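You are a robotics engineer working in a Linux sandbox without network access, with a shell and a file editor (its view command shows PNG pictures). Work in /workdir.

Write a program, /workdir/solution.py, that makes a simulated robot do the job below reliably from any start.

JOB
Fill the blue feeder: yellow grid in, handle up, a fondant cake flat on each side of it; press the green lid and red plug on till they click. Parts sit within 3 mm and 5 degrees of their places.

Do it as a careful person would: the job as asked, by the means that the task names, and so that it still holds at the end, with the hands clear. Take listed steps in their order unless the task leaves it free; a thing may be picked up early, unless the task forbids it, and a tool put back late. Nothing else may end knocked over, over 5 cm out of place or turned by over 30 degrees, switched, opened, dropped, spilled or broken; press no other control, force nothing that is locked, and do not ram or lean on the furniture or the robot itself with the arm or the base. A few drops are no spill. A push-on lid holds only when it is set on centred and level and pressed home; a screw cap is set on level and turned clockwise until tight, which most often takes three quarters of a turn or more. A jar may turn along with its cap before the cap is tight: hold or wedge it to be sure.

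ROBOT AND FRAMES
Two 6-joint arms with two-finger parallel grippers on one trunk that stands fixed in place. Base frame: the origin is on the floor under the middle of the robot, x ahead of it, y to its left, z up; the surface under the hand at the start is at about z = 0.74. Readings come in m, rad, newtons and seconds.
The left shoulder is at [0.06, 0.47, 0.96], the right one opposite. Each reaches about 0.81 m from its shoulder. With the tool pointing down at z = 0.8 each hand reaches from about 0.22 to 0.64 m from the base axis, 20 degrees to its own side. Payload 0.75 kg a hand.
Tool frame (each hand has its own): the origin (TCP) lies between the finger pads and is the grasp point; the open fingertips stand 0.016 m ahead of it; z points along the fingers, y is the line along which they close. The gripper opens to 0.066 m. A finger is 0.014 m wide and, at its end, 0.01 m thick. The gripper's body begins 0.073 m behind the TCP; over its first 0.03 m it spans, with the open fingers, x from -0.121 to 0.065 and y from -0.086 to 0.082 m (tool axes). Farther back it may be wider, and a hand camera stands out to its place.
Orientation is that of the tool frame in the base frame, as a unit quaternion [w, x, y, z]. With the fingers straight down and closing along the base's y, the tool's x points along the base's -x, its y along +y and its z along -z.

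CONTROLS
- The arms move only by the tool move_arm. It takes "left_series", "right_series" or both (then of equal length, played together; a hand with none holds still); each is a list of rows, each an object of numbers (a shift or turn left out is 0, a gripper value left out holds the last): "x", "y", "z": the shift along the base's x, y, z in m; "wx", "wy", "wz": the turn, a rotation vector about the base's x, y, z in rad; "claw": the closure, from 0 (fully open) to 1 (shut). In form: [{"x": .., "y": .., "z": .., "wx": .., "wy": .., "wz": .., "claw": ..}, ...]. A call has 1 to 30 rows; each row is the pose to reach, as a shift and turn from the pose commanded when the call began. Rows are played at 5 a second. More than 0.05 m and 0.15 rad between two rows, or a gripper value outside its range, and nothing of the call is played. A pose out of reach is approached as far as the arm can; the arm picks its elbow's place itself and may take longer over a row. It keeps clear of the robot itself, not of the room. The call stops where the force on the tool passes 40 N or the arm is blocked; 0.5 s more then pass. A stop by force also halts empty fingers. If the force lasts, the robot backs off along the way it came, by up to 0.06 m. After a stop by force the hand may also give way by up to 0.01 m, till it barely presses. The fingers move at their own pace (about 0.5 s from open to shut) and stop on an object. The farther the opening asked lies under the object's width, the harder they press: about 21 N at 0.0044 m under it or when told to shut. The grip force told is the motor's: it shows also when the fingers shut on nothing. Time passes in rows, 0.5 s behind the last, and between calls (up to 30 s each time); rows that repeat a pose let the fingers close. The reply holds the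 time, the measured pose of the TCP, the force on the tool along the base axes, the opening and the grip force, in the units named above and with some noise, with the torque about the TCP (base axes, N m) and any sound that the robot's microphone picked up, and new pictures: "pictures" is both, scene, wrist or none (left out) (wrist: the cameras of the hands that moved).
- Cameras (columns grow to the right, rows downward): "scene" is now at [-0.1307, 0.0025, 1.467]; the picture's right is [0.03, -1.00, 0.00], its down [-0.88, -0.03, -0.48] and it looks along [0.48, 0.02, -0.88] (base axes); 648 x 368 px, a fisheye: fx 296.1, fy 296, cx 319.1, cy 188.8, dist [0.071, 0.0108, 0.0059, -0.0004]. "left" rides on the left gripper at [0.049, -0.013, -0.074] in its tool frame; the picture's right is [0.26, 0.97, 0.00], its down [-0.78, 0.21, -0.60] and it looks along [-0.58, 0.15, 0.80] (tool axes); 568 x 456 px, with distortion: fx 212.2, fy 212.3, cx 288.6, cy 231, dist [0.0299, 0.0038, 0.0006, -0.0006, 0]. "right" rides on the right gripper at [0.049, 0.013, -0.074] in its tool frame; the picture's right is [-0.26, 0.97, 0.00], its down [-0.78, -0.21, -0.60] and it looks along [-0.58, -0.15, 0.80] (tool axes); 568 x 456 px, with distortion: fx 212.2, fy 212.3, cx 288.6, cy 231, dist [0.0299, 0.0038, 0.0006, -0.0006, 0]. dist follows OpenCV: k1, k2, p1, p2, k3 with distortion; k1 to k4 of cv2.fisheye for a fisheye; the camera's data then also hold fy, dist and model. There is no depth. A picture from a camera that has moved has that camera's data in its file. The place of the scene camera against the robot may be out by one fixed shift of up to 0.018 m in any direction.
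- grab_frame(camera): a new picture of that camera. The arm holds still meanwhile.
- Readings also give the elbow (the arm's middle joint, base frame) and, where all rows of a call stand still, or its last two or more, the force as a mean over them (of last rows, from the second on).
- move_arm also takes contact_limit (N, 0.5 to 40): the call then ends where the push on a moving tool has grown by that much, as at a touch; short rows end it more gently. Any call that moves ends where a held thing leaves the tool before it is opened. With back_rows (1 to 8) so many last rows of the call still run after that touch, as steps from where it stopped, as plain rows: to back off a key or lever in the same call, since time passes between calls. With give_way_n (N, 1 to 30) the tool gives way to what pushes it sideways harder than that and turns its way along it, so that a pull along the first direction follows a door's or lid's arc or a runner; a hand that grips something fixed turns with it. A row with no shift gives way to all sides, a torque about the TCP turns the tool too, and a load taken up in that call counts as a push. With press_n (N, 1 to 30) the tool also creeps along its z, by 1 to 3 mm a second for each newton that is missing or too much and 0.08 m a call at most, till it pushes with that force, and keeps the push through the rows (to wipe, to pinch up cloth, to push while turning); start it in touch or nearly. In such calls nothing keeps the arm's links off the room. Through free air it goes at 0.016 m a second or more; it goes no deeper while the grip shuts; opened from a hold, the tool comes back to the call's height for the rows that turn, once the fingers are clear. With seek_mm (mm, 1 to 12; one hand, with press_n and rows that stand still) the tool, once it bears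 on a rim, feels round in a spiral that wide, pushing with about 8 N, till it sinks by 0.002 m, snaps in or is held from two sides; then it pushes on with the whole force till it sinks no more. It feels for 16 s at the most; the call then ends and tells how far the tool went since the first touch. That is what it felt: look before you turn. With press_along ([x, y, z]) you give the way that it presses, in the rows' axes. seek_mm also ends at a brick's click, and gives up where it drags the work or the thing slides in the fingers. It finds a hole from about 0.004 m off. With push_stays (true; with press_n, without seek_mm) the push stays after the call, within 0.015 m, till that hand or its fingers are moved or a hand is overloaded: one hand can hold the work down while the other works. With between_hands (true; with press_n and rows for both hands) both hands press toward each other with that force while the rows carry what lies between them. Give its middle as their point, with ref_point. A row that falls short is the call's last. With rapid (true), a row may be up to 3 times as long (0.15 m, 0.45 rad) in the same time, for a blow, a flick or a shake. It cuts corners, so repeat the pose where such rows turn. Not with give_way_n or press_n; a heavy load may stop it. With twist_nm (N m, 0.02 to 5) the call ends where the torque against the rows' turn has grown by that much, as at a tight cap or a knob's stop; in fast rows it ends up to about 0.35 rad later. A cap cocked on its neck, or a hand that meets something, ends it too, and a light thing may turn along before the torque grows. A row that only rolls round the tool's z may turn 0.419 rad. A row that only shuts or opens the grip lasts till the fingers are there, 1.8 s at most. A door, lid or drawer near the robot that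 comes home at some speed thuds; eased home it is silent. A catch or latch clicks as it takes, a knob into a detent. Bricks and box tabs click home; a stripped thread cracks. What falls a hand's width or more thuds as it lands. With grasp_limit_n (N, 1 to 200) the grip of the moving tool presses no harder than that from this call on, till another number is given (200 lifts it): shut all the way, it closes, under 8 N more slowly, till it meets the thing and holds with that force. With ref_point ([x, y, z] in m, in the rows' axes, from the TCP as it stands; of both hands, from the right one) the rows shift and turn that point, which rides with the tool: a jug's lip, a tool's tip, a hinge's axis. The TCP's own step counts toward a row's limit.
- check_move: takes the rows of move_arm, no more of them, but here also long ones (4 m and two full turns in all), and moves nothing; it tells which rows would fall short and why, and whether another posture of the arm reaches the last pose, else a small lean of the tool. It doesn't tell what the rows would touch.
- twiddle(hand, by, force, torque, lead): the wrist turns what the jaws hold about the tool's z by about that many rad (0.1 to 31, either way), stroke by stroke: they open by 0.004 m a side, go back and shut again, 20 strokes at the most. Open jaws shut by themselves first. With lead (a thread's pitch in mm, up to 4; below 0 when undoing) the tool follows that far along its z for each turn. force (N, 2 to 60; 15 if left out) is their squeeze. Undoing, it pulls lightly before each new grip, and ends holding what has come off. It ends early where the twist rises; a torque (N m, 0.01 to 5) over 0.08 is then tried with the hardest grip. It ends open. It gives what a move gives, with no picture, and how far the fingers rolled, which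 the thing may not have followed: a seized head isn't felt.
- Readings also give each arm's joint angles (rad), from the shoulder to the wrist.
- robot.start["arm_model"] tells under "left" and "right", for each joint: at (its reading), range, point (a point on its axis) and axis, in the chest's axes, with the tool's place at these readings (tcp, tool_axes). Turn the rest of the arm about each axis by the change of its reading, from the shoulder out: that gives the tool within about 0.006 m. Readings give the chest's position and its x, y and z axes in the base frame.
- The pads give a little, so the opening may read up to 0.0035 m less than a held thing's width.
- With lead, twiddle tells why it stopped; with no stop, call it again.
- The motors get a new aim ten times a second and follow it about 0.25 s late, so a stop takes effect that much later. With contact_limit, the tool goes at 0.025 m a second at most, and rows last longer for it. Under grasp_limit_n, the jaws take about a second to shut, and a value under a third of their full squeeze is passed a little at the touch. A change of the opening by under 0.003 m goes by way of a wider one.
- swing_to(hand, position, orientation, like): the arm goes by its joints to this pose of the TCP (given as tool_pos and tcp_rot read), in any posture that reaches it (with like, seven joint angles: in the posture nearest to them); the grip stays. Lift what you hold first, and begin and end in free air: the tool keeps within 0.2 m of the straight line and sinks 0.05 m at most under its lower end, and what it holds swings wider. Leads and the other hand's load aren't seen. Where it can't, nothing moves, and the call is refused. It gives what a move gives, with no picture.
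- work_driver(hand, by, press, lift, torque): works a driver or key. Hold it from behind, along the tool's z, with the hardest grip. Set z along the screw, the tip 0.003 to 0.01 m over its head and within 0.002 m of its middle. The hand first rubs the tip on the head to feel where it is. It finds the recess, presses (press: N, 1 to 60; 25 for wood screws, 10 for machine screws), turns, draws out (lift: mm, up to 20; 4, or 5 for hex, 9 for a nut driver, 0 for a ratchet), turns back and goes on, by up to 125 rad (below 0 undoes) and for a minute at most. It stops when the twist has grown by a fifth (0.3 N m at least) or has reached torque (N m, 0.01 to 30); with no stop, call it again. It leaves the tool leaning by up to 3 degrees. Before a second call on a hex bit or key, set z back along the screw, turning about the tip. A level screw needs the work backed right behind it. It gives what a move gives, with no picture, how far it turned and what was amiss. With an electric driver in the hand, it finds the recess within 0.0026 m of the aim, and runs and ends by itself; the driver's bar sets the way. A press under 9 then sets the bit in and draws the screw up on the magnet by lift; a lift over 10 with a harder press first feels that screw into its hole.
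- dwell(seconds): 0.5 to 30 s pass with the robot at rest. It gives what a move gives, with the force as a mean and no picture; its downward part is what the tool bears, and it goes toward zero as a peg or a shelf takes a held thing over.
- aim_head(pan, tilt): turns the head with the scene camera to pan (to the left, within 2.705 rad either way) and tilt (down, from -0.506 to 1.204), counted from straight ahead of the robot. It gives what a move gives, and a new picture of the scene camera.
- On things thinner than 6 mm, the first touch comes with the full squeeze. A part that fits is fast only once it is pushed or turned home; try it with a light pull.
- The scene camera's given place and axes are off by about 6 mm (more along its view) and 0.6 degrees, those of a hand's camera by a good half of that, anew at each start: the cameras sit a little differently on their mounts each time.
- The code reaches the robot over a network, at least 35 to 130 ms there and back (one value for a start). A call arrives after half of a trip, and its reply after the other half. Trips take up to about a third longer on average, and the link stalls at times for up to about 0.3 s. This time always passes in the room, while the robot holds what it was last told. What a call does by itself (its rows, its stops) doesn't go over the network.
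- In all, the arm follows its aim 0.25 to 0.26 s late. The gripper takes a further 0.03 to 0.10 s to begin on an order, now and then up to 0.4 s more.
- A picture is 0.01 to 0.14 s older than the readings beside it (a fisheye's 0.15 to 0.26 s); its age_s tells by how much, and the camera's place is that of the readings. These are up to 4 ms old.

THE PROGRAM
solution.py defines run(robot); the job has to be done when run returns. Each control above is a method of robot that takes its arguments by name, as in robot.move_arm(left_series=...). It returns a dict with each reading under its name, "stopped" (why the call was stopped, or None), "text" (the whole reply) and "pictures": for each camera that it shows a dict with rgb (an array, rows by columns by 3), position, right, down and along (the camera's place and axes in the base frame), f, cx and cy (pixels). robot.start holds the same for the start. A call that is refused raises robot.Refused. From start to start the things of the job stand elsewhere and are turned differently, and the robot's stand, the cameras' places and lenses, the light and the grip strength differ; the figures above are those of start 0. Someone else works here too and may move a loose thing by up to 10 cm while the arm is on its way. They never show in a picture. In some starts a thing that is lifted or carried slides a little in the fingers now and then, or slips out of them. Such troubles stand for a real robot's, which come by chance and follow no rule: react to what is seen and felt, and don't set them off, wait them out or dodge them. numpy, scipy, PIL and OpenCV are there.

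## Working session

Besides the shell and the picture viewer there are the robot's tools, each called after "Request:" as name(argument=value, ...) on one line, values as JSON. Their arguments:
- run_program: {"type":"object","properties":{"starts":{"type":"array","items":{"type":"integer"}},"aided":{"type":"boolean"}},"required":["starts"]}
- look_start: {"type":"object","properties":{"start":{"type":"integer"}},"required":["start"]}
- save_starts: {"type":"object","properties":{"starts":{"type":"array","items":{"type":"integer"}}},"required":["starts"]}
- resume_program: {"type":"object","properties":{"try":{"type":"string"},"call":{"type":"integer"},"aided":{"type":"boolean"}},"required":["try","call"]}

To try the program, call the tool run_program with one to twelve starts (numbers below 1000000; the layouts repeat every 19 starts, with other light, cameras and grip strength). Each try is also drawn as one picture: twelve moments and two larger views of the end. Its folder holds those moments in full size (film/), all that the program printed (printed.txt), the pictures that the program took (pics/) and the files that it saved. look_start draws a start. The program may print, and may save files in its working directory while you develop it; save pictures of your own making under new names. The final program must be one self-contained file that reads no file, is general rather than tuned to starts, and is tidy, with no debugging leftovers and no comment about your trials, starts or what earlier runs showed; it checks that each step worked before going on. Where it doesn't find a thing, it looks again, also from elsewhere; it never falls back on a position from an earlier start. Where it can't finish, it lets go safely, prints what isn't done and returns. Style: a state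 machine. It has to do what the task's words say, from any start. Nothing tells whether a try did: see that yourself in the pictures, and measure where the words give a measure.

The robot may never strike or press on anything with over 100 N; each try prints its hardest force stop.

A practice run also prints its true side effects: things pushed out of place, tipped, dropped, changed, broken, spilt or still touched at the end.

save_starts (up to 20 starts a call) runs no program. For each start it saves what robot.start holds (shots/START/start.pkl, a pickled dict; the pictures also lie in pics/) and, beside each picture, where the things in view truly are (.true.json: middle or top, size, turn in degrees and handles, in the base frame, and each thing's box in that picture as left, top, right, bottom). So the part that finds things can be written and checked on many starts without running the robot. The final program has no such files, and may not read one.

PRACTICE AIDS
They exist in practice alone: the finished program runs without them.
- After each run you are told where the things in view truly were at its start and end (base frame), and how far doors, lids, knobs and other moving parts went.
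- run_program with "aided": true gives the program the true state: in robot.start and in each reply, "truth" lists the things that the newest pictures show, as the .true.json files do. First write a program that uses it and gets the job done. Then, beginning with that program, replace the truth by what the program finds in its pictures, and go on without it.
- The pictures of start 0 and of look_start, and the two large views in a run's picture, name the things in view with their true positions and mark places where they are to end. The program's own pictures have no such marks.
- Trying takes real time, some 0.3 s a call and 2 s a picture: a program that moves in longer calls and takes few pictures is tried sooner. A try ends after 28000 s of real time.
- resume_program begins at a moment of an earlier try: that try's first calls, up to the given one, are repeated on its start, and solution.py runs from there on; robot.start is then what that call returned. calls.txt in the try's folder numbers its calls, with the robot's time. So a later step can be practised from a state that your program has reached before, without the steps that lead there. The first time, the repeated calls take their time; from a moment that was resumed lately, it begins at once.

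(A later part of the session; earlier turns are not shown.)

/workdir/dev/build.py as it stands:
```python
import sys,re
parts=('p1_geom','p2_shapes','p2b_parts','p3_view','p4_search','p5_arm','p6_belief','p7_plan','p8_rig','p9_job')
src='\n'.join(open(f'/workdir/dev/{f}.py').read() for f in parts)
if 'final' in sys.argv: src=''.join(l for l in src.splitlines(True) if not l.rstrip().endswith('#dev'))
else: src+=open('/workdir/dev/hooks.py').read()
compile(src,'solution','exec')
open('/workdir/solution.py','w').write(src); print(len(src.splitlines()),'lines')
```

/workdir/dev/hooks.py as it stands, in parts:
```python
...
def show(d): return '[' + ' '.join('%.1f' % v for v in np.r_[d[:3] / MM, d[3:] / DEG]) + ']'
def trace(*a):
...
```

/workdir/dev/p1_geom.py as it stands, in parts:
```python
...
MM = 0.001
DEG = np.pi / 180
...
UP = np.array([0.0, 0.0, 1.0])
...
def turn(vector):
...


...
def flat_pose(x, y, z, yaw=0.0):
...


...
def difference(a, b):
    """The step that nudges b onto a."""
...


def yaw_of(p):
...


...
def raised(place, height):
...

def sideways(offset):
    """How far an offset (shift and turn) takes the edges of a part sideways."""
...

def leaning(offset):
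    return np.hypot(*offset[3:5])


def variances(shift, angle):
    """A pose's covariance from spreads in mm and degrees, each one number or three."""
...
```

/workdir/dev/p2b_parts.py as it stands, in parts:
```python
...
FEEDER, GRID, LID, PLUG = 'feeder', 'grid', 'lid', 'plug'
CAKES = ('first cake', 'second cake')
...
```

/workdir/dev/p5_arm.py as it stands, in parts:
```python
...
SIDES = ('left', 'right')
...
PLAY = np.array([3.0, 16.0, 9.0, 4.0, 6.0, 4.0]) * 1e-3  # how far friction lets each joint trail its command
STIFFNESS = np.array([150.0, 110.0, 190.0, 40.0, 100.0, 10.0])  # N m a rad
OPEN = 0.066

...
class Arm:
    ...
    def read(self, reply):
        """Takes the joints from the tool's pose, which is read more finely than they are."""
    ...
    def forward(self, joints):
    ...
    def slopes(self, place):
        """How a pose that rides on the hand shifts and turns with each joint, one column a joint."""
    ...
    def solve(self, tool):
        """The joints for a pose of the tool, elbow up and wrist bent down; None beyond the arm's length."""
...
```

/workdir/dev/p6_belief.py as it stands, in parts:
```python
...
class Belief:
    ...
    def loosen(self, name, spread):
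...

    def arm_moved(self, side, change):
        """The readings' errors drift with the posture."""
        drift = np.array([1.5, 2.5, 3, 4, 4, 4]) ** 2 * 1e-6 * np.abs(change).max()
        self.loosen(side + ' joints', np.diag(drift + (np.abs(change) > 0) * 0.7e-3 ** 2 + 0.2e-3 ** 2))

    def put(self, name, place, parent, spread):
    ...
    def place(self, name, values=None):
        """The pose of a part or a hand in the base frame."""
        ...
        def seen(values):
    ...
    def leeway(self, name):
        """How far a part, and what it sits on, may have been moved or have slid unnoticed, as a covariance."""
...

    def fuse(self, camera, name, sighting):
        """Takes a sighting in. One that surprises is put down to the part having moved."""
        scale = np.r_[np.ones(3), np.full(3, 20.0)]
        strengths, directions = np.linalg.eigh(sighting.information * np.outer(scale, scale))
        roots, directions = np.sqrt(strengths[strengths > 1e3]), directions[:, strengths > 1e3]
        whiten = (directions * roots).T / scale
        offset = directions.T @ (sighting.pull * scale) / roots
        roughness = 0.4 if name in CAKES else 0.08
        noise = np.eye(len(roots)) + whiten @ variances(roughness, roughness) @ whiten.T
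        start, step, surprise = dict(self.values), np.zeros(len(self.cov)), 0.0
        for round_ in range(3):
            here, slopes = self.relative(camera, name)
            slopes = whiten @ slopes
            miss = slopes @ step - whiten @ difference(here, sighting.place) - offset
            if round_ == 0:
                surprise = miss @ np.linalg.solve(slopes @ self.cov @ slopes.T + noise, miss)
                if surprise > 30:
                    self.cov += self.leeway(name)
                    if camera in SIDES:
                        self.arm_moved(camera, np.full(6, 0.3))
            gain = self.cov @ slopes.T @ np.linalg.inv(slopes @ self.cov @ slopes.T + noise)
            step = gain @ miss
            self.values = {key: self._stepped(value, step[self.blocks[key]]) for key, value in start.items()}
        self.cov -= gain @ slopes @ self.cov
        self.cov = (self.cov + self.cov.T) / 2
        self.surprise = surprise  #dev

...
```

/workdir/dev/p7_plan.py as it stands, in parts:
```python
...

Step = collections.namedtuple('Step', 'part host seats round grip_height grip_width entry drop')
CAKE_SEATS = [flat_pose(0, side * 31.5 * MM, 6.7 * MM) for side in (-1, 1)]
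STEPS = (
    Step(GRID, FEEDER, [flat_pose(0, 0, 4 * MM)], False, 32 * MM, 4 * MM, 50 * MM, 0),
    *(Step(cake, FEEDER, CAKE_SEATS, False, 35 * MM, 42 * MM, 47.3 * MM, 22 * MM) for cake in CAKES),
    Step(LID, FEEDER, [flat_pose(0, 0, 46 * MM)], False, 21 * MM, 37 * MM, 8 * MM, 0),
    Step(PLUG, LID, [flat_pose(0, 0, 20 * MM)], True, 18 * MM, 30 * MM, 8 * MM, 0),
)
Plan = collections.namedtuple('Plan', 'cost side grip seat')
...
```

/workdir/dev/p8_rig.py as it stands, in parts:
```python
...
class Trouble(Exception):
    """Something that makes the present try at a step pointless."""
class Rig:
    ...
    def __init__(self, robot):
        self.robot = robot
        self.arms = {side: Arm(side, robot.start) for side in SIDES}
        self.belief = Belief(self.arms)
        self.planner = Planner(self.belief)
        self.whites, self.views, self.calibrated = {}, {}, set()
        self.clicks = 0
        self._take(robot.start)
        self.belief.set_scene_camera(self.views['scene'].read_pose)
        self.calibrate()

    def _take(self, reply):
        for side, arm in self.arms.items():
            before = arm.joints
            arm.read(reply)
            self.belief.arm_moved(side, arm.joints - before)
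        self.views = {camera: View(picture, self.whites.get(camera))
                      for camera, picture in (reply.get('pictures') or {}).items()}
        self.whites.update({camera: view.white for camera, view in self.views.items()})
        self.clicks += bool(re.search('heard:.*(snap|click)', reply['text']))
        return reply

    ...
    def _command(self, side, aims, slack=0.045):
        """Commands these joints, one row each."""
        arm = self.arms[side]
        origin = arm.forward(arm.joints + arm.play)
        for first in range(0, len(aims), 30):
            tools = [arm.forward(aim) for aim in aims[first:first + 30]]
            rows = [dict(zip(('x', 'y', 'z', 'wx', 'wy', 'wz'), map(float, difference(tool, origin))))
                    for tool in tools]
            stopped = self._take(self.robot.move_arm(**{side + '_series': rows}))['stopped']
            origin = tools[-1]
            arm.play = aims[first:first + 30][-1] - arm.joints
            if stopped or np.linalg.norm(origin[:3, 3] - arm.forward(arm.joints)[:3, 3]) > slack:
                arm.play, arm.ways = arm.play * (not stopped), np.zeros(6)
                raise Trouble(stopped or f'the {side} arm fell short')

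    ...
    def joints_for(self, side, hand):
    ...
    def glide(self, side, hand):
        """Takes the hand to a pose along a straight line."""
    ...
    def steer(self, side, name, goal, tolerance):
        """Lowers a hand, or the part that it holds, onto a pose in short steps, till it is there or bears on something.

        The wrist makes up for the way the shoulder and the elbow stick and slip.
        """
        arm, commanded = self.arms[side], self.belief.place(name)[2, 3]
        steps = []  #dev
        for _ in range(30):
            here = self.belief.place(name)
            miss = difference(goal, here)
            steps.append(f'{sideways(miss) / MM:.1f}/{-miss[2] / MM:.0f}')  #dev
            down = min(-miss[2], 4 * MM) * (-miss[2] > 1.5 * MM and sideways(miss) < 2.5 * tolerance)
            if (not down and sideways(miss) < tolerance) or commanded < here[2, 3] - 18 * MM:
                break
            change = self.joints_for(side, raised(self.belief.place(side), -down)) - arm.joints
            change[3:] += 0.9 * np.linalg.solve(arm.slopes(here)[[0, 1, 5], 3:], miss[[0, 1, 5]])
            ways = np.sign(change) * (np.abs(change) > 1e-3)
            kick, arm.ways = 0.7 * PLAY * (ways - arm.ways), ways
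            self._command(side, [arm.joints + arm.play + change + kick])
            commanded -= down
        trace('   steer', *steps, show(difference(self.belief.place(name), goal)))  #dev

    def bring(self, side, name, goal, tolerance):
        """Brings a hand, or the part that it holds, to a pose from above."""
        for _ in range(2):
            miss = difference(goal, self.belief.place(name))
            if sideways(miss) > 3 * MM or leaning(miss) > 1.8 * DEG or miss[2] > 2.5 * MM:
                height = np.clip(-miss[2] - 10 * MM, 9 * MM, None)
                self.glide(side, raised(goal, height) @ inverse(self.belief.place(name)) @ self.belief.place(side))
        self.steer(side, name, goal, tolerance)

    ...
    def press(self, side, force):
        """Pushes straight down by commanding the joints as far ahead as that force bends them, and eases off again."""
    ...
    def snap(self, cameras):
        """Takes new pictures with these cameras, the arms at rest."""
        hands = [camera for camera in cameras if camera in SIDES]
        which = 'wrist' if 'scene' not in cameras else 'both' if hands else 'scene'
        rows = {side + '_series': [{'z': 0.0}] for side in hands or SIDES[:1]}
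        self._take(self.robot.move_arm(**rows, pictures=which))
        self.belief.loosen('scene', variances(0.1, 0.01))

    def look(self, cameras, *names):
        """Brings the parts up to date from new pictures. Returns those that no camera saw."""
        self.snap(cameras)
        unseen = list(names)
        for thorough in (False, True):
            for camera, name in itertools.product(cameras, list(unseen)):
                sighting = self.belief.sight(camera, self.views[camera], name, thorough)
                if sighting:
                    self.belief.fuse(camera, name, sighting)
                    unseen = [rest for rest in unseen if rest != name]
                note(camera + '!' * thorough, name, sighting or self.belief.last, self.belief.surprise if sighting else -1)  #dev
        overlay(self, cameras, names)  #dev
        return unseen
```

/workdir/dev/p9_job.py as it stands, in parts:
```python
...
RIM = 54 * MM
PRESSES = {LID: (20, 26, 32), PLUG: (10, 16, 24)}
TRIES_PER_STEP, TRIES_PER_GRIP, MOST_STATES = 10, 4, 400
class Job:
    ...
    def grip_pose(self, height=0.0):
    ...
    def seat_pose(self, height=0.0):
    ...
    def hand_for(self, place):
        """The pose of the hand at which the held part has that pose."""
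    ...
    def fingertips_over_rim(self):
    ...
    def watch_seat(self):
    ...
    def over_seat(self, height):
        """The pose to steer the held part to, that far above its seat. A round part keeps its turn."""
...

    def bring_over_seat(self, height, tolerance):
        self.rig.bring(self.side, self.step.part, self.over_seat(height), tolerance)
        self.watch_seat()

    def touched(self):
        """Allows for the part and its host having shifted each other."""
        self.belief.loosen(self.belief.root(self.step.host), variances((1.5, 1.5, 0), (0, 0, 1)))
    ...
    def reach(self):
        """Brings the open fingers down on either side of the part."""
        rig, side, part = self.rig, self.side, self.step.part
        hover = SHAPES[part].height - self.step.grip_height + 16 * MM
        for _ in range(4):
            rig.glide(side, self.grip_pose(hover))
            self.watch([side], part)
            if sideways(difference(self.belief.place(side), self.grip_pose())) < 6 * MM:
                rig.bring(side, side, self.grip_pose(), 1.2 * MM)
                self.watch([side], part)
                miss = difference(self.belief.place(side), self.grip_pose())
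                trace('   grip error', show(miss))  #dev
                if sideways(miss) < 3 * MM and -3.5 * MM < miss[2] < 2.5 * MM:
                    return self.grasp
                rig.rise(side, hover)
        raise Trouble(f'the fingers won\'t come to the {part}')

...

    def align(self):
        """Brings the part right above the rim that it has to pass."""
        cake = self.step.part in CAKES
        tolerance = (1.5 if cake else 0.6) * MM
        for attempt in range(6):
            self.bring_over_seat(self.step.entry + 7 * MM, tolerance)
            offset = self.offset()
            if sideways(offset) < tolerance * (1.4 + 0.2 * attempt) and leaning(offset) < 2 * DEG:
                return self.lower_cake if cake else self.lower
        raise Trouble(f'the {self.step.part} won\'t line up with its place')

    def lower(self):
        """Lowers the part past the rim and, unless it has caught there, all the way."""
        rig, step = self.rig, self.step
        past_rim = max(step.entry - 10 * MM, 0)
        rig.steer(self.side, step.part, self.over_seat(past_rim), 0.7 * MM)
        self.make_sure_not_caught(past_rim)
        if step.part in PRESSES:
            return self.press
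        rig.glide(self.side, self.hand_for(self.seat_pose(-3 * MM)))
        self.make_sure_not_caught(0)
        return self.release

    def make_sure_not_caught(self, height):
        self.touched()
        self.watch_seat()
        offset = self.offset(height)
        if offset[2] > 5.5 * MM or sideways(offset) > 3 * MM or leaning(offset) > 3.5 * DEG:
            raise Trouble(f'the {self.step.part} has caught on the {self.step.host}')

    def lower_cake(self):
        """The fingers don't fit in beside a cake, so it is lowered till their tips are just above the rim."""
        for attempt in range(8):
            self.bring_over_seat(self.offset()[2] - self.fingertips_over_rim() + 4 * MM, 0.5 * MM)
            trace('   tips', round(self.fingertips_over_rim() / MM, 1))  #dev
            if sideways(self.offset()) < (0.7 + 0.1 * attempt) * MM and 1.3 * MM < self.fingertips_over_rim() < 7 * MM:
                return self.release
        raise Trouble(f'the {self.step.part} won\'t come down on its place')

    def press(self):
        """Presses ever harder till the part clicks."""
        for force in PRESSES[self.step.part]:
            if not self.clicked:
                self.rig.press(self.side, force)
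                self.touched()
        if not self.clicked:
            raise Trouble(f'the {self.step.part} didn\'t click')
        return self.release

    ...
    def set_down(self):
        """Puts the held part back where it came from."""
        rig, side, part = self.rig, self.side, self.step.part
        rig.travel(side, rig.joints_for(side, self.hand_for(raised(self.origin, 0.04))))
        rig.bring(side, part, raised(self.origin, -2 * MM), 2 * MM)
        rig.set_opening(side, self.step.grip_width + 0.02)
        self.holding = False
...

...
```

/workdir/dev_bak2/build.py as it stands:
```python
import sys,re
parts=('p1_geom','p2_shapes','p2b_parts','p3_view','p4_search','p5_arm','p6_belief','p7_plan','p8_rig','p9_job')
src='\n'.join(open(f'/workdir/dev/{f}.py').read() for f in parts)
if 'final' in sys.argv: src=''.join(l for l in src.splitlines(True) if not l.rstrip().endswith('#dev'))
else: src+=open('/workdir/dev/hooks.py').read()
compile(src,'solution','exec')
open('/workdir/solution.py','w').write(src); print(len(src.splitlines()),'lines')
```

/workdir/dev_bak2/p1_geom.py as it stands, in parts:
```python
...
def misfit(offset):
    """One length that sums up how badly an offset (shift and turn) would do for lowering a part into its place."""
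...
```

```bash
cd /workdir && ls */016_start22 2>/dev/null | head; cut -c1-220 $(ls -d */016_start22 | head -1)/trace.txt | head -260
```

```text
calls.txt
film
film.png
log.pkl
pics
printed.txt
solution.py
trace.txt
  0 mount right True
  0 mount left True
  0 == survey 
  4 known ['feeder', 'lid', 'grid', 'first cake', 'second cake', 'plug']
  4 == choose 
  4 plan grid left 14.7 tilt 25
  4 == approach grid
  8    see l:grid 0.98/327/6
  8 == reach grid
 10    see l:grid 0.97/414/2
 19    steer 2.0/29 1.3/24 0.9/20 1.2/16 0.4/11 1.4/8 1.9/5 0.8/2 1.8/-3 1.0/-3 [0.0 0.9 -2.9 0.1 -0.1 -0.2]
 20    see l:grid 0.86/339/1
 20    grip error [-0.1 0.6 -3.2 0.1 0.0 -0.1]
 20 == grasp grid
 21    width 0.0028
 23    see l:grid 0.91/346/1
 23    in hand [-1.9 -0.3 -2.7 0.5 0.1 0.0]
 23 == carry grid
 26    see l:feed 0.89/43/3  r:feed 0.94/266/5  s:feed 0.93/232/7
 29    see l:grid 0.97/340/4  l:feed 0.12/29/-1  r:grid 0.87/72/7  r:feed 0.96/236/1  s:grid 0.76/107/5  s:feed 0.89/76/1
 29    offset [-3.5 -11.6 75.0 -2.6 0.6 -0.4] in hand [-1.4 -0.2 -2.9 0.5 -0.1 -0.0] TRUE -4.0 -11.0 z840 yaw0 feeder [383, -110, 767]
 29 == align grid
 40    steer 2.0/6 3.8/-2 0.8/2 2.1/-4 1.4/-4 0.8/-6 0.8/-5 1.1/-1 1.4/-0 1.4/-4 0.2/-6 [-0.0 0.1 -5.5 -0.4 0.1 0.2]
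 41    see l:grid 0.96/350/1  l:feed 0.07/12/-1  r:grid 0.85/104/3  r:feed 0.94/179/2  s:grid 0.56/91/1  s:feed 0.90/64/0
 41    offset [-0.3 -0.6 50.9 0.4 -0.4 0.1] in hand [-1.4 -0.2 -2.9 0.5 -0.0 -0.1] TRUE -1.0 0.0 z817 yaw0 feeder [383, -110, 767]
 41 == lower grid
 45    steer 0.7/11 0.4/12 1.5/10 0.7/6 0.3/1 [-0.1 0.2 1.1 -0.6 -0.7 0.1]
 46    see l:grid 0.94/297/1  l:feed 0.72/153/2  r:grid 0.90/58/1  r:feed 0.97/234/4  s:grid 0.59/73/1  s:feed 0.90/101/3
 46    offset [-0.6 -0.2 40.8 0.7 -0.6 -0.1] in hand [-1.6 -0.2 -2.8 0.6 0.1 -0.0] TRUE -1.0 0.0 z807 yaw0 feeder [383, -110, 767]
 48    see l:grid 0.91/202/0  l:feed 0.81/88/6  r:grid 0.83/50/0  r:feed 0.97/203/4  s:grid 0.72/42/0  s:feed 0.86/134/1
 48    offset [0.6 -0.6 0.4 0.1 -0.1 0.3] in hand [-1.4 -0.2 -2.8 0.5 0.0 -0.1] TRUE 0.0 0.0 z767 yaw0 feeder [381, -108, 767]
 48 == release grid
 50 == check grid
 51    see l:feed 0.75/168/0  l:grid 0.92/346/1  r:feed 0.96/219/2  r:grid 0.92/74/1  s:feed 0.84/134/4  s:grid 0.57/54/0
 51 FINAL offset grid [0.6 -0.4 0.4 0.0 -0.0 0.3] TRUE 0.0 0.0 z767 yaw0 feeder [381, -108, 767]
 51 == choose grid
 51 plan first cake left 4.8 tilt 25
 51 == approach first cake
 55    see l:firs 0.94/97/6
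 55 == reach first cake
 57    see l:firs 0.68/68/0
 61    steer 0.3/10 1.3/5 0.6/2 0.8/1 [0.7 -0.4 1.1 -0.1 -0.2 0.0]
 62    see l:firs 0.83/107/1
 62    grip error [0.8 -0.4 0.1 0.0 -0.2 -0.1]
 62 == grasp first cake
 63    width 0.0416
 65    see l:firs 0.76/80/0
 65    in hand [-0.9 0.0 0.6 0.1 -0.9 -0.1]
 65 == carry first cake
 67    see l:feed 0.90/45/2  r:feed 0.96/208/8  s:feed 0.91/167/5
 70    see l:firs 0.71/78/0  l:feed 0.57/129/3  r:firs 0.91/91/5  r:feed 0.96/165/6  s:firs 0.31/40/-1  s:feed 0.83/114/3
 70    offset [-2.1 -0.5 69.1 0.0 3.4 -0.1] in hand [-0.9 -0.2 0.2 0.4 -0.4 0.0] TRUE -1.0 -0.5 z835 yaw0 feeder [381, -108, 767]
 70 == align first cake
 73    steer 2.3/4 2.1/-2 0.8/1 [0.7 -0.3 1.3 -0.3 0.2 -0.1]
 74    see l:firs 0.79/81/1  l:feed 0.68/110/2  r:firs 0.92/90/1  r:feed 0.96/158/2  s:firs 0.39/47/-1  s:feed 0.85/112/2
 74    offset [0.8 0.7 56.2 -0.1 -0.3 -0.1] in hand [-0.9 -0.2 0.2 0.4 -0.4 0.1] TRUE -0.0 1.5 z822 yaw0 feeder [381, -108, 767]
 74 == lower_cake first cake
 87    steer 1.1/31 0.5/27 0.8/27 0.8/22 0.4/22 1.2/18 1.3/16 0.3/15 0.3/11 1.0/8 1.8/5 0.7/4 2.4/-2 0.3/0 [0.3 -0.0 0.4 -1.2 -0.3 0.1]
 88    see l:firs 0.67/59/7  l:feed 0.69/76/34  r:firs 0.79/82/8  r:feed 0.95/158/15  s:firs 0.79/32/1  s:feed 0.94/114/2
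 88    offset [-1.2 -0.1 24.9 0.6 -1.4 -0.7] in hand [-1.1 -0.2 0.3 0.5 -0.4 0.0] TRUE -1.0 0.5 z791 yaw0 feeder [381, -108, 767]
 88    tips 3.9
100    steer 1.3/-0 0.8/1 2.2/3 0.4/2 1.7/-1 1.6/-1 1.4/1 1.5/1 1.5/0 2.2/-1 1.7/0 1.5/-3 0.3/-3 [0.2 0.1 -3.1 -1.8 -0.4 0.2]
101    see l:firs 0.58/54/2  l:feed 0.62/67/12  r:firs 0.83/75/9  r:feed 0.96/163/4  s:firs 0.81/41/1  s:feed 0.94/117/2
101    offset [-0.1 -0.1 21.4 0.4 -1.9 -0.1] in hand [-1.0 -0.2 0.3 0.6 -0.3 -0.1] TRUE -0.0 0.5 z788 yaw1 feeder [381, -108, 767]
101    tips 0.4
127    steer 2.4/17 1.4/16 1.4/16 2.0/15 0.4/16 1.3/9 1.2/9 1.0/7 0.5/5 0.6/-0 1.6/2 0.7/2 1.1/-4 0.6/-5 0.6/-4 0.9/-2 1.4/-3 3.5/-2 1.6/-4 0.7/-4 0.6/-4 1.8/-4 1.0/-5 0.6/-4 0.3/-4 [-0.0 -0.3 -3.8 -0.0 -0.2 0.0]
128    see l:firs 0.77/68/2  l:feed 0.54/67/10  r:firs 0.83/69/7  r:feed 0.95/163/4  s:firs 0.76/28/1  s:feed 0.93/112/2
128    offset [-0.7 0.1 21.2 0.1 0.0 -0.0] in hand [-1.0 -0.2 0.3 0.7 -0.3 -0.1] TRUE 1.0 1.5 z788 yaw1 feeder [381, -108, 767]
128    tips 0.4
133    steer 1.8/8 1.8/6 0.8/6 1.0/5 0.5/1 [0.4 -0.1 1.5 -0.1 0.3 0.2]
134    see l:firs 0.76/71/2  l:feed 0.76/102/52  r:firs 0.87/70/5  r:feed 0.95/163/19  s:firs 0.61/26/1  s:feed 0.93/110/1
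134    offset [2.3 1.0 26.3 -0.5 -0.2 1.2] in hand [-0.9 -0.2 0.3 0.7 -0.3 -0.1] TRUE 2.0 1.5 z792 yaw1 feeder [381, -108, 767]
134    tips 5.4
136    steer 2.7/1 1.4/0 0.5/-0 [-0.1 0.4 -0.1 0.5 0.2 -0.3]
137    see l:firs 0.77/68/1  l:feed 0.66/89/28  r:firs 0.82/72/10  r:feed 0.96/163/2  s:firs 0.81/33/2  s:feed 0.93/112/0
137    offset [-2.1 0.0 25.0 -0.3 0.7 -0.3] in hand [-1.0 -0.2 0.3 0.8 -0.3 -0.1] TRUE -1.0 0.5 z791 yaw0 feeder [381, -108, 767]
137    tips 4.2
145    steer 2.1/0 0.9/1 1.0/2 1.0/2 1.7/-0 1.1/1 1.0/1 2.2/0 0.2/1 [-0.0 0.1 0.8 0.1 0.4 0.1]
146    see l:firs 0.81/70/2  l:feed 0.63/68/9  r:firs 0.65/80/8  r:feed 0.96/162/4  s:firs 0.65/27/3  s:feed 0.92/111/0
146    offset [-0.8 -0.7 25.6 -0.4 0.2 -0.0] in hand [-1.0 -0.2 0.3 0.8 -0.2 -0.0] TRUE 1.0 0.5 z792 yaw0 feeder [381, -108, 767]
146    tips 4.7
146 == release first cake
148 == check first cake
149    see l:feed 0.81/126/1  l:firs 0.59/31/4  r:feed 0.96/215/8  r:firs 0.89/75/2  s:feed 0.77/132/3  s:firs 0.68/26/1
149 FINAL offset first cake [1.4 -0.2 0.1 -0.3 0.0 0.4] TRUE 1.0 0.5 z766 yaw0 feeder [381, -108, 767]
149 == choose first cake
149 plan second cake left 10.1 tilt 40
149 == approach second cake
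153    see l:seco 0.93/70/10
153 == reach second cake
155    see l:seco 0.74/85/2
161    steer 1.1/9 0.8/6 1.4/3 1.8/-1 1.8/-3 0.6/-2 [0.1 0.5 -1.6 -0.3 0.0 -0.0]
162    see l:seco 0.87/103/2
162    grip error [-0.1 0.1 -2.6 -0.3 0.2 -0.1]
162 == grasp second cake
163    width 0.0416
165    see l:seco 0.91/77/0
165    in hand [-1.3 0.1 -2.2 -0.1 0.7 -0.2]
165 == carry second cake
168    see l:feed 0.78/20/-1  r:feed 0.68/138/28  s:feed 0.82/158/3
171    see l:seco 0.68/76/0  l:feed 0.74/30/2  r:seco 0.64/103/7  r:feed 0.65/136/10  s:seco 0.81/78/2  s:feed 0.67/95/0
171    offset [-3.7 -1.4 63.0 0.1 2.9 -0.6] in hand [-1.3 -0.2 -2.0 -0.1 0.1 -0.0] TRUE -3.0 0.5 z828 yaw-1 feeder [381, -108, 767]
171 == align second cake
175    steer 2.9/3 1.7/1 1.0/2 1.1/-1 [-0.3 1.0 -1.0 -0.3 0.5 0.2]
176    see l:seco 0.61/65/1  l:feed 0.71/43/2  r:seco 0.85/111/12  r:feed 0.67/132/10  s:seco 0.64/65/1  s:feed 0.65/91/1
176    offset [-1.8 -0.2 53.2 -0.5 -0.1 0.7] in hand [-1.3 -0.2 -1.8 -0.3 0.3 0.0] TRUE -1.0 1.5 z818 yaw0 feeder [381, -108, 767]
176 == lower_cake second cake
206    steer 1.9/26 1.4/29 1.1/29 1.1/27 0.5/26 1.4/26 0.5/25 1.2/20 1.1/17 2.3/11 0.5/12 1.8/10 1.1/9 0.7/5 1.7/0 1.1/1 1.2/1 1.3/0 0.7/0 1.4/1 0.7/1 0.7/1 0.9/0 0.9/1 0.8/1 0.7/1 1.5/2 2.3/-0 2.2/3 1.3/1 [-1.5 -0.1 1.3
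207    see l:seco 0.82/60/3  l:feed 0.90/67/3  r:seco 0.87/71/9  r:feed 0.77/138/7  s:seco 0.84/56/0  s:feed 0.64/87/1
207    offset [1.0 -2.0 29.1 0.2 -1.3 -0.5] in hand [-1.3 -0.2 -1.9 -0.2 0.4 0.2] TRUE 1.0 -0.5 z794 yaw-1 feeder [381, -108, 767]
207    tips 5.4
217    steer 2.3/1 0.8/1 2.7/2 0.7/1 0.9/2 1.0/-0 0.8/-0 0.8/-0 1.4/-1 1.0/-0 0.3/-0 [0.2 -0.2 -0.4 -1.2 -0.6 0.1]
218    see l:seco 0.84/64/2  l:feed 0.83/66/1  r:seco 0.86/71/8  r:feed 0.80/142/6  s:seco 0.87/57/0  s:feed 0.67/92/4
218    offset [-0.0 -0.4 27.0 0.5 -1.1 -0.1] in hand [-1.3 -0.3 -2.0 -0.2 0.4 0.4] TRUE 0.0 0.5 z792 yaw-1 feeder [381, -108, 767]
218    tips 3.2
218 == release second cake
220 == check second cake
221    see l:feed 0.89/106/2  l:seco 0.83/53/0  r:feed 0.80/194/8  r:seco 0.87/81/12  s:feed 0.71/117/3  s:seco 0.83/32/1
221 FINAL offset second cake [-1.2 -0.2 0.8 0.7 0.7 0.1] TRUE -1.0 0.5 z766 yaw0 feeder [381, -108, 767]
221 == choose second cake
221 plan lid right 0.0 tilt 0
221 == approach lid
224    see r:lid 0.82/161/72
224 == reach lid
226    see r:lid 0.83/170/14
231    steer 1.4/12 0.6/9 2.1/5 0.9/2 0.5/-0 [-0.3 -0.3 -0.2 0.2 -0.4 0.1]
232    see r:lid 0.87/155/9
232    grip error [0.4 -0.9 -1.1 0.4 -0.1 0.2]
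232 == grasp lid
233    width 0.0366
235    see r:lid 0.92/164/0
235    in hand [-0.1 -0.2 -1.3 0.4 -0.1 0.3]
235 == carry lid
239    see r:feed 0.38/26/-1  l:feed 0.80/121/3  s:feed 0.56/28/0
241    see r:lid 0.92/157/0  r:feed -  l:lid 0.92/201/42  l:feed 0.75/49/4  s:lid 0.86/77/1  s:feed 0.50/5/-1
241    offset [-2.9 6.2 32.8 -1.1 -0.6 0.1] in hand [-7.7 -0.2 -2.6 0.5 0.7 -0.0] TRUE -3.0 8.0 z831 yaw0 feeder [381, -108, 767]
241 == align lid
249    steer 2.9/9 1.2/9 3.0/8 0.5/8 1.0/4 0.8/0 0.5/1 [-0.5 0.3 0.8 0.2 -0.5 -0.1]
250    see r:lid 0.93/159/41  r:feed -  l:lid 0.81/183/20  l:feed 0.67/45/8  s:lid 0.85/81/1  s:feed 0.00/0/-1
250    offset [0.1 -0.8 16.0 1.3 1.0 -0.0] in hand [-0.2 -0.2 -1.3 0.4 0.1 0.2] TRUE 0.0 1.0 z814 yaw0 feeder [381, -108, 767]
260    steer 0.8/1 1.0/1 0.5/2 0.8/-2 0.9/-2 0.8/0 0.8/0 0.9/-0 2.1/0 1.4/1 0.5/1 [-0.4 0.2 0.6 1.1 -1.1 0.1]
261    see r:lid 0.92/165/2  r:feed -  l:lid 0.86/200/5  l:feed 0.82/53/4  s:lid 0.85/81/1  s:feed 0.00/0/-1
261    offset [-1.2 0.2 14.6 1.3 1.3 0.1] in hand [-0.1 -0.2 -1.3 0.4 -0.0 0.3] TRUE -2.0 2.0 z814 yaw0 feeder [381, -108, 767]
263    steer 1.3/-0 1.1/-0 0.6/-0 [0.1 -0.6 -0.4 0.8 -1.1 0.0]
264    see r:lid 0.94/168/1  r:feed -  l:lid 0.85/191/2  l:feed 0.83/38/1  s:lid 0.85/77/1  s:feed 0.00/0/-1
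264    offset [0.6 0.1 14.5 1.1 0.7 0.0] in hand [-0.1 -0.2 -1.3 0.3 -0.1 0.3] TRUE 0.0 1.0 z814 yaw0 feeder [381, -108, 767]
264 == lower lid
272    TEXT heard: snap
275    steer 0.7/15 1.4/9 0.7/6 0.7/3 0.6/2 0.6/2 1.5/2 1.5/2 1.0/1 1.0/1 1.0/1 0.4/1 [-0.0 0.4 1.1 0.6 -1.5 0.2]
276    see r:lid 0.90/162/1  r:feed -  l:lid 0.86/201/1  l:feed 0.86/32/0  s:lid 0.85/81/1  s:feed 0.00/0/-1
276    offset [0.2 -0.7 0.8 1.0 -0.1 0.1] in hand [0.2 -0.3 -1.5 0.6 0.6 0.1] TRUE 0.0 0.0 z800 yaw1 feeder [382, -107, 767]
276 == press lid
276 == release lid
278 == check lid
279    see r:feed -  r:lid 0.91/188/1  l:feed 0.87/34/0  l:lid 0.91/262/2  s:feed 0.00/0/-1  s:lid 0.88/112/0
279 FINAL offset lid [0.4 -0.4 0.4 0.8 -0.3 -0.1] TRUE 0.0 0.0 z800 yaw1 feeder [382, -107, 767]
279 == choose lid
279 plan plug right 0.0 tilt 0
279 == approach plug
282    see r:plug 0.86/68/3
282 == reach plug
284    see r:plug 0.91/74/5
289    steer 2.1/17 0.4/13 1.2/10 1.1/7 0.8/3 0.6/0 [-0.3 0.4 0.5 0.5 0.3 0.4]
290    see r:plug 0.90/70/0
290    grip error [-0.2 0.2 -0.0 0.6 0.4 0.4]
290 == grasp plug
291    width 0.0284
293    see r:plug 0.86/62/0
293    in hand [-0.5 -0.2 -0.2 0.1 -0.4 0.0]
293 == carry plug
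295    see r:lid -  l:lid 0.94/312/2  s:lid 0.89/93/0
297    see r:plug 0.69/50/0  r:lid 0.91/164/1  l:plug 0.87/62/1  l:lid 0.75/244/1  s:plug 0.73/39/1  s:lid 0.88/58/0
297    offset [-1.2 0.2 32.4 0.0 0.4 0.0] in hand [-0.6 -0.2 -0.4 0.2 -0.7 0.0] TRUE -2.0 0.1 z850 yaw-49 feeder [382, -107, 800]
297 == align plug
303    steer 1.2/17 0.3/15 1.3/10 0.6/6 1.1/3 0.8/-1 0.5/-1 [-0.4 0.1 -0.9 0.3 -0.5 -0.3]
304    see r:plug 0.64/45/0  r:lid 0.94/107/1  l:plug 0.69/38/0  l:lid 0.95/255/1  s:plug 0.68/35/0  s:lid 0.84/43/0
304    offset [-0.4 -0.3 14.1 -0.4 -0.3 -0.0] in hand [-0.6 -0.2 -0.4 0.2 -0.7 0.0] TRUE -1.0 0.0 z832 yaw-49 feeder [382, -107, 800]
304 == lower plug
307    steer 0.4/14 0.4/9 0.6/5 0.5/1 [-0.2 -0.2 1.0 0.3 -0.1 0.5]
308    see r:plug 0.66/44/0  r:lid 0.94/101/0  l:plug 0.82/41/0  l:lid 0.97/220/0  s:plug 0.44/22/-1  s:lid 0.81/40/0
308    offset [0.3 -0.2 0.8 0.0 -0.5 0.0] in hand [-0.5 -0.2 -0.4 0.1 -0.6 0.0] TRUE 0.0 0.0 z818 yaw-49 feeder [382, -107, 800]
308 == press plug
309    TEXT heard: snap
309    press 10 [-2.8, -5.0, 23.6] [0.3896, -0.1105, 0.8344] [1.6 0.3 6.8 0.9 -0.7 0.1]
310    eased [2.0, 1.6, -1.5] [0.3895, -0.1103, 0.834]
310 == release plug
312 == check plug
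313    see r:lid 0.96/162/1  r:plug 0.88/49/2  l:lid 0.97/235/1  l:plug 0.74/47/0  s:lid 0.88/59/1  s:plug 0.88/45/0
313 FINAL offset plug [-0.1 -0.1 -0.8 0.1 -0.0 -0.0] TRUE 0.0 0.0 z817 yaw-49 feeder [382, -108, 800]
313 == choose plug
313 == finish plug
```

```bash
cd /workdir && cp -r dev dev_bak3 && python3 - <<'EOF'
import re
def sub(f,a,b,n=1):
    p=f'/workdir/dev/{f}.py'; s=open(p).read(); assert s.count(a)>=1,(f,a); assert n==0 or s.count(a)==n,(f,a,s.count(a)); open(p,'w').write(s.replace(a,b))
sub('p1_geom','''def leaning(offset):''','''def misfit(place, goal, tolerance):
    """How far a pose is off a goal along the goal's length, across it and in turn, in tolerances (mm, mm, degrees)."""
    miss = difference(place, goal)
    along, across, _ = turn(-UP * yaw_of(goal)) @ miss[:3]
    return np.linalg.norm(np.array([along / MM, across / MM, miss[5] / DEG]) / tolerance)


def leaning(offset):''')
sub('p5_arm','STIFFNESS = np.array([150.0, 110.0, 190.0, 40.0, 100.0, 10.0])','STIFFNESS = np.array([225.0, 165.0, 285.0, 60.0, 150.0, 15.0])')
sub('p5_arm','OPEN = 0.066','''BACKLASH = np.array([1.0, 1.5, 2.0, 4.0, 5.0, 4.0]) * 1e-3  # how far each joint may be from its reading after a move
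DRIFT = np.array([1.5, 2.5, 3.0, 4.0, 4.0, 4.0]) * 1e-3  # how far that may change over a rad of travel
OPEN = 0.066''')
sub('p6_belief','''    def arm_moved(self, side, change):
        """The readings' errors drift with the posture."""
        drift = np.array([1.5, 2.5, 3, 4, 4, 4]) ** 2 * 1e-6 * np.abs(change).max()
        self.loosen(side + ' joints', np.diag(drift + (np.abs(change) > 0) * 0.7e-3 ** 2 + 0.2e-3 ** 2))
''','''    def doubt_arm(self, side, spreads):
        self.loosen(side + ' joints', np.diag(spreads ** 2))
''')
sub('p6_belief','''    def fuse(self, camera, name, sighting):
        """Takes a sighting in. One that surprises is put down to the part having moved."""''','''    def fuse(self, camera, name, sighting, first=True):
        """Takes a sighting in. A surprise is put down to the part having moved, unless it has just been seen."""''')
sub('p6_belief','''                    self.cov += self.leeway(name)
                    if camera in SIDES:
                        self.arm_moved(camera, np.full(6, 0.3))
''','''                    self.cov += self.leeway(name) * first
                    for side in set(SIDES) & {camera, self.parents[name]}:
                        self.doubt_arm(side, DRIFT * (0.5 if first else 1.5))
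''')
sub('p8_rig','''            self.belief.arm_moved(side, arm.joints - before)
''','''            self.belief.doubt_arm(side, DRIFT * np.sqrt(np.abs(arm.joints - before).max()))
''')
sub('p8_rig','''self.whites, self.views, self.calibrated = {}, {}, set()
''','''self.whites, self.views, self.calibrated, self.stirred = {}, {}, set(), set()
''')
sub('p8_rig','''        origin = arm.forward(arm.joints + arm.play)
        for first''','''        origin = arm.forward(arm.joints + arm.play)
        self.stirred.add(side)
        for first''')
sub('p8_rig','''        self.belief.loosen('scene', variances(0.1, 0.01))
''','''        self.belief.loosen('scene', variances(0.1, 0.01))
        for side in SIDES:
            self.belief.doubt_arm(side, BACKLASH * (1 if side in self.stirred else 0.15))
        self.stirred.clear()
''')
sub('p8_rig','''                    self.belief.fuse(camera, name, sighting)
''','''                    self.belief.fuse(camera, name, sighting, first=name in unseen)
''')
s=open('dev/p8_rig.py').read()
a=s.index("        arm, commanded = self.arms[side], self.belief.place(name)[2, 3]"); b=s.index("    def bring(")
s=s[:a]+'''        arm, commanded, clicks = self.arms[side], self.belief.place(name)[2, 3], self.clicks
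        steps = []  #dev
        for _ in range(30):
            here, hand = self.belief.place(name), self.belief.place(side)
            miss, off = difference(goal, here), misfit(here, goal, tolerance)
            steps.append(f'{off:.1f}/{-miss[2] / MM:.0f}')  #dev
            down = min(-miss[2], 4 * MM) * (-miss[2] > 1.5 * MM and off < 2.5)
            if (not down and off < 1) or commanded < here[2, 3] - 18 * MM or self.clicks > clicks:
                break
            change = self.joints_for(side, raised(hand, -down)) - self.joints_for(side, hand)
            change[3:] += 0.75 * np.linalg.solve(arm.slopes(here)[[0, 1, 5], 3:], miss[[0, 1, 5]])
            ways = np.sign(change) * (np.abs(change) > 1e-3)
            kick, arm.ways = PLAY * np.repeat([0.7, 0.45], 3) * (ways - arm.ways), ways
            self._command(side, [arm.joints + arm.play + change + kick])
            commanded -= down
        trace('   steer', *steps, show(difference(self.belief.place(name), goal)))  #dev

'''+s[b:]
open('dev/p8_rig.py','w').write(s)

sub('p7_plan',"'part host seats round grip_height grip_width entry drop')","'part host seats round grip_height grip_width entry drop tolerance')")
sub('p7_plan','''    Step(GRID, FEEDER, [flat_pose(0, 0, 4 * MM)], False, 32 * MM, 4 * MM, 50 * MM, 0),
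    *(Step(cake, FEEDER, CAKE_SEATS, False, 35 * MM, 42 * MM, 47.3 * MM, 22 * MM) for cake in CAKES),
    Step(LID, FEEDER, [flat_pose(0, 0, 46 * MM)], False, 21 * MM, 37 * MM, 8 * MM, 0),
    Step(PLUG, LID, [flat_pose(0, 0, 20 * MM)], True, 18 * MM, 30 * MM, 8 * MM, 0),
''','''    Step(GRID, FEEDER, [flat_pose(0, 0, 4 * MM)], False, 32 * MM, 4 * MM, 50 * MM, 0, (0.7, 0.7, 0.8)),
    *(Step(cake, FEEDER, CAKE_SEATS, False, 35 * MM, 42 * MM, 47.3 * MM, 22 * MM, (1.1, 0.7, 1.5)) for cake in CAKES),
    Step(LID, FEEDER, [flat_pose(0, 0, 46 * MM)], False, 21 * MM, 37 * MM, 8 * MM, 0, (0.8, 0.8, 0.8)),
    Step(PLUG, LID, [flat_pose(0, 0, 20 * MM)], True, 18 * MM, 30 * MM, 8 * MM, 0, (0.65, 0.65, 5.0)),
''')
sub('p9_job','PRESSES = {LID: (20, 26, 32), PLUG: (10, 16, 24)}','PRESSES = {LID: (16, 24, 32), PLUG: (10, 16, 24)}\nLOOSE_TOLERANCE = (1.5, 1.5, 2.0)')
sub('p9_job','''    def bring_over_seat(self, height, tolerance):
        self.rig.bring(self.side, self.step.part, self.over_seat(height), tolerance)
        self.watch_seat()
''','''    def bring_over_seat(self, height, tolerance):
        """Steers the held part that far above its seat, and looks. Returns how far off it is, in tolerances."""
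        self.rig.bring(self.side, self.step.part, self.over_seat(height), tolerance)
        self.watch_seat()
        return misfit(self.belief.place(self.step.part), self.over_seat(height), tolerance)
''')
sub('p9_job','rig.bring(side, side, self.grip_pose(), 1.2 * MM)','rig.bring(side, side, self.grip_pose(), LOOSE_TOLERANCE)')
sub('p9_job','rig.bring(side, part, raised(self.origin, -2 * MM), 2 * MM)','rig.bring(side, part, raised(self.origin, -2 * MM), LOOSE_TOLERANCE)')
s=open('dev/p9_job.py').read()
a=s.index("    def align(self):"); b=s.index("    def press(self):")
s=s[:a]+'''    def align(self):
        """Brings the part right above the rim that it has to pass."""
        step, cake = self.step, self.step.part in CAKES
        for attempt in range(6):
            off = self.bring_over_seat(step.entry + 7 * MM, LOOSE_TOLERANCE if cake else step.tolerance)
            if off < 1.4 + 0.2 * attempt and leaning(self.offset()) < 2 * DEG:
                return self.lower_cake if cake else self.lower
        raise Trouble(f'the {step.part} won\\'t line up with its place')

    def lower(self):
        """Lowers the part past the rim and, unless it has caught there, all the way."""
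        rig, step = self.rig, self.step
        rig.steer(self.side, step.part, self.over_seat(max(step.entry - 10 * MM, 1.5 * MM)), step.tolerance)
        self.make_sure_below(step.entry - 2.5 * MM)
        if step.part in PRESSES:
            return self.press
        rig.glide(self.side, self.hand_for(self.seat_pose(-3 * MM)))
        self.make_sure_below(5 * MM)
        return self.release

    def make_sure_below(self, height):
        self.touched()
        self.watch_seat()
        offset = self.offset()
        if offset[2] > height or sideways(offset) > 3 * MM or leaning(offset) > 3.5 * DEG:
            raise Trouble(f'the {self.step.part} has caught on the {self.step.host}')

    def lower_cake(self):
        """The fingers don't fit in beside a cake, so it is lowered till their tips are just above the rim."""
        for attempt in range(8):
            off = self.bring_over_seat(self.offset()[2] - self.fingertips_over_rim() + 4 * MM, self.step.tolerance)
            trace('   tips', round(self.fingertips_over_rim() / MM, 1), 'off', round(off, 2))  #dev
            if off < 1.15 + 0.1 * attempt and 1.3 * MM < self.fingertips_over_rim() < 7 * MM:
                return self.release
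        raise Trouble(f'the {self.step.part} won\\'t come down on its place')

'''+s[b:]
open('dev/p9_job.py','w').write(s)
EOF
grep -n "arm_moved" dev/p*.py; python3 dev/build.py
```

```text
1648 lines
```

Request:
run_program(starts=[21], aided=true)

```text
start 21: the program ran to its end; ended at 445 s after 248 calls; force stops 0; side effects: none; picture: runs/017_start21/film.png
truly, at the start (base frame, m): fondant feeder middle [0.5, -0.001, 0.767], turned -91.0 degrees; bee grid middle [0.572, 0.157, 0.762], turned -96.0 degrees; fondant cake middle [0.409, 0.276, 0.759], turned -93.0 degrees; fondant cake middle [0.62, 0.396, 0.759], turned -77.0 degrees; feeder lid middle [0.485, -0.141, 0.754], turned -91.0 degrees; vent plug middle [0.613, -0.123, 0.751], turned 53.0 degrees; marker pen middle [0.68, 0.08, 0.749], turned -82.0 degrees; silicone spatula middle [0.71, 0.31, 0.746], turned -86.0 degrees; kitchen scale middle [0.49, -0.385, 0.749], turned -90.0 degrees
truly, at the end (base frame, m): fondant feeder middle [0.5, 0.0, 0.767], turned -91.0 degrees; feeder lid middle [0.5, 0.0, 0.8], turned 89.0 degrees; vent plug middle [0.5, 0.0, 0.817], turned 64.0 degrees; kitchen scale tare button middle [0.414, -0.44, 0.759], slid to -0.0 (shut 0.0, open 0.002); kitchen scale middle [0.49, -0.385, 0.749], turned -90.0 degrees; wire bow middle [0.698, 0.65, 0.75], turned -90.0 degrees
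truly, parts that move: kitchen scale tare button slides from 0 (shut) to 2 (open) mm: -0 at the start, -0 to -0 on the way, -0 at the end; opened carton front flap turns from 0 (shut) to 150 (open) degrees: -0 at the start, -0 to -0 on the way, -0 at the end; opened carton left flap turns from 0 (shut) to 150 (open) degrees: -0 at the start, -0 to -0 on the way, -0 at the end
choose: no hand can take the grid to its place
approach: the lid isn't where it was
The feeder is filled and shut.
t 444.9  grid [0.1 0.2 0.6 -0.1 -0.1 0.3] TRUE 0.0 0.0 z767 yaw0 feeder [500, 1, 767];  first cake [-1.6 -0.6 0.4 0.6 -0.1 -0.3] TRUE -1.6 0.5 z766 yaw1 feeder [500, 1, 767];  second cake [0.1 -0.6 0.8 -0.0 -0.2 -0.5] TRUE -0.4 -0.5 z766 yaw-1 feeder [500, 1, 767];  lid [0.3 0.4 0.9 -0.5 0.0 0.1] TRUE 0.0 0.0 z800 yaw0 feeder [500, 0, 767];  plug [-0.1 0.0 -0.8 -0.0 0.1 0.0] TRUE 0.0 0.0 z817 yaw-25 feeder [500, 0, 800]
```

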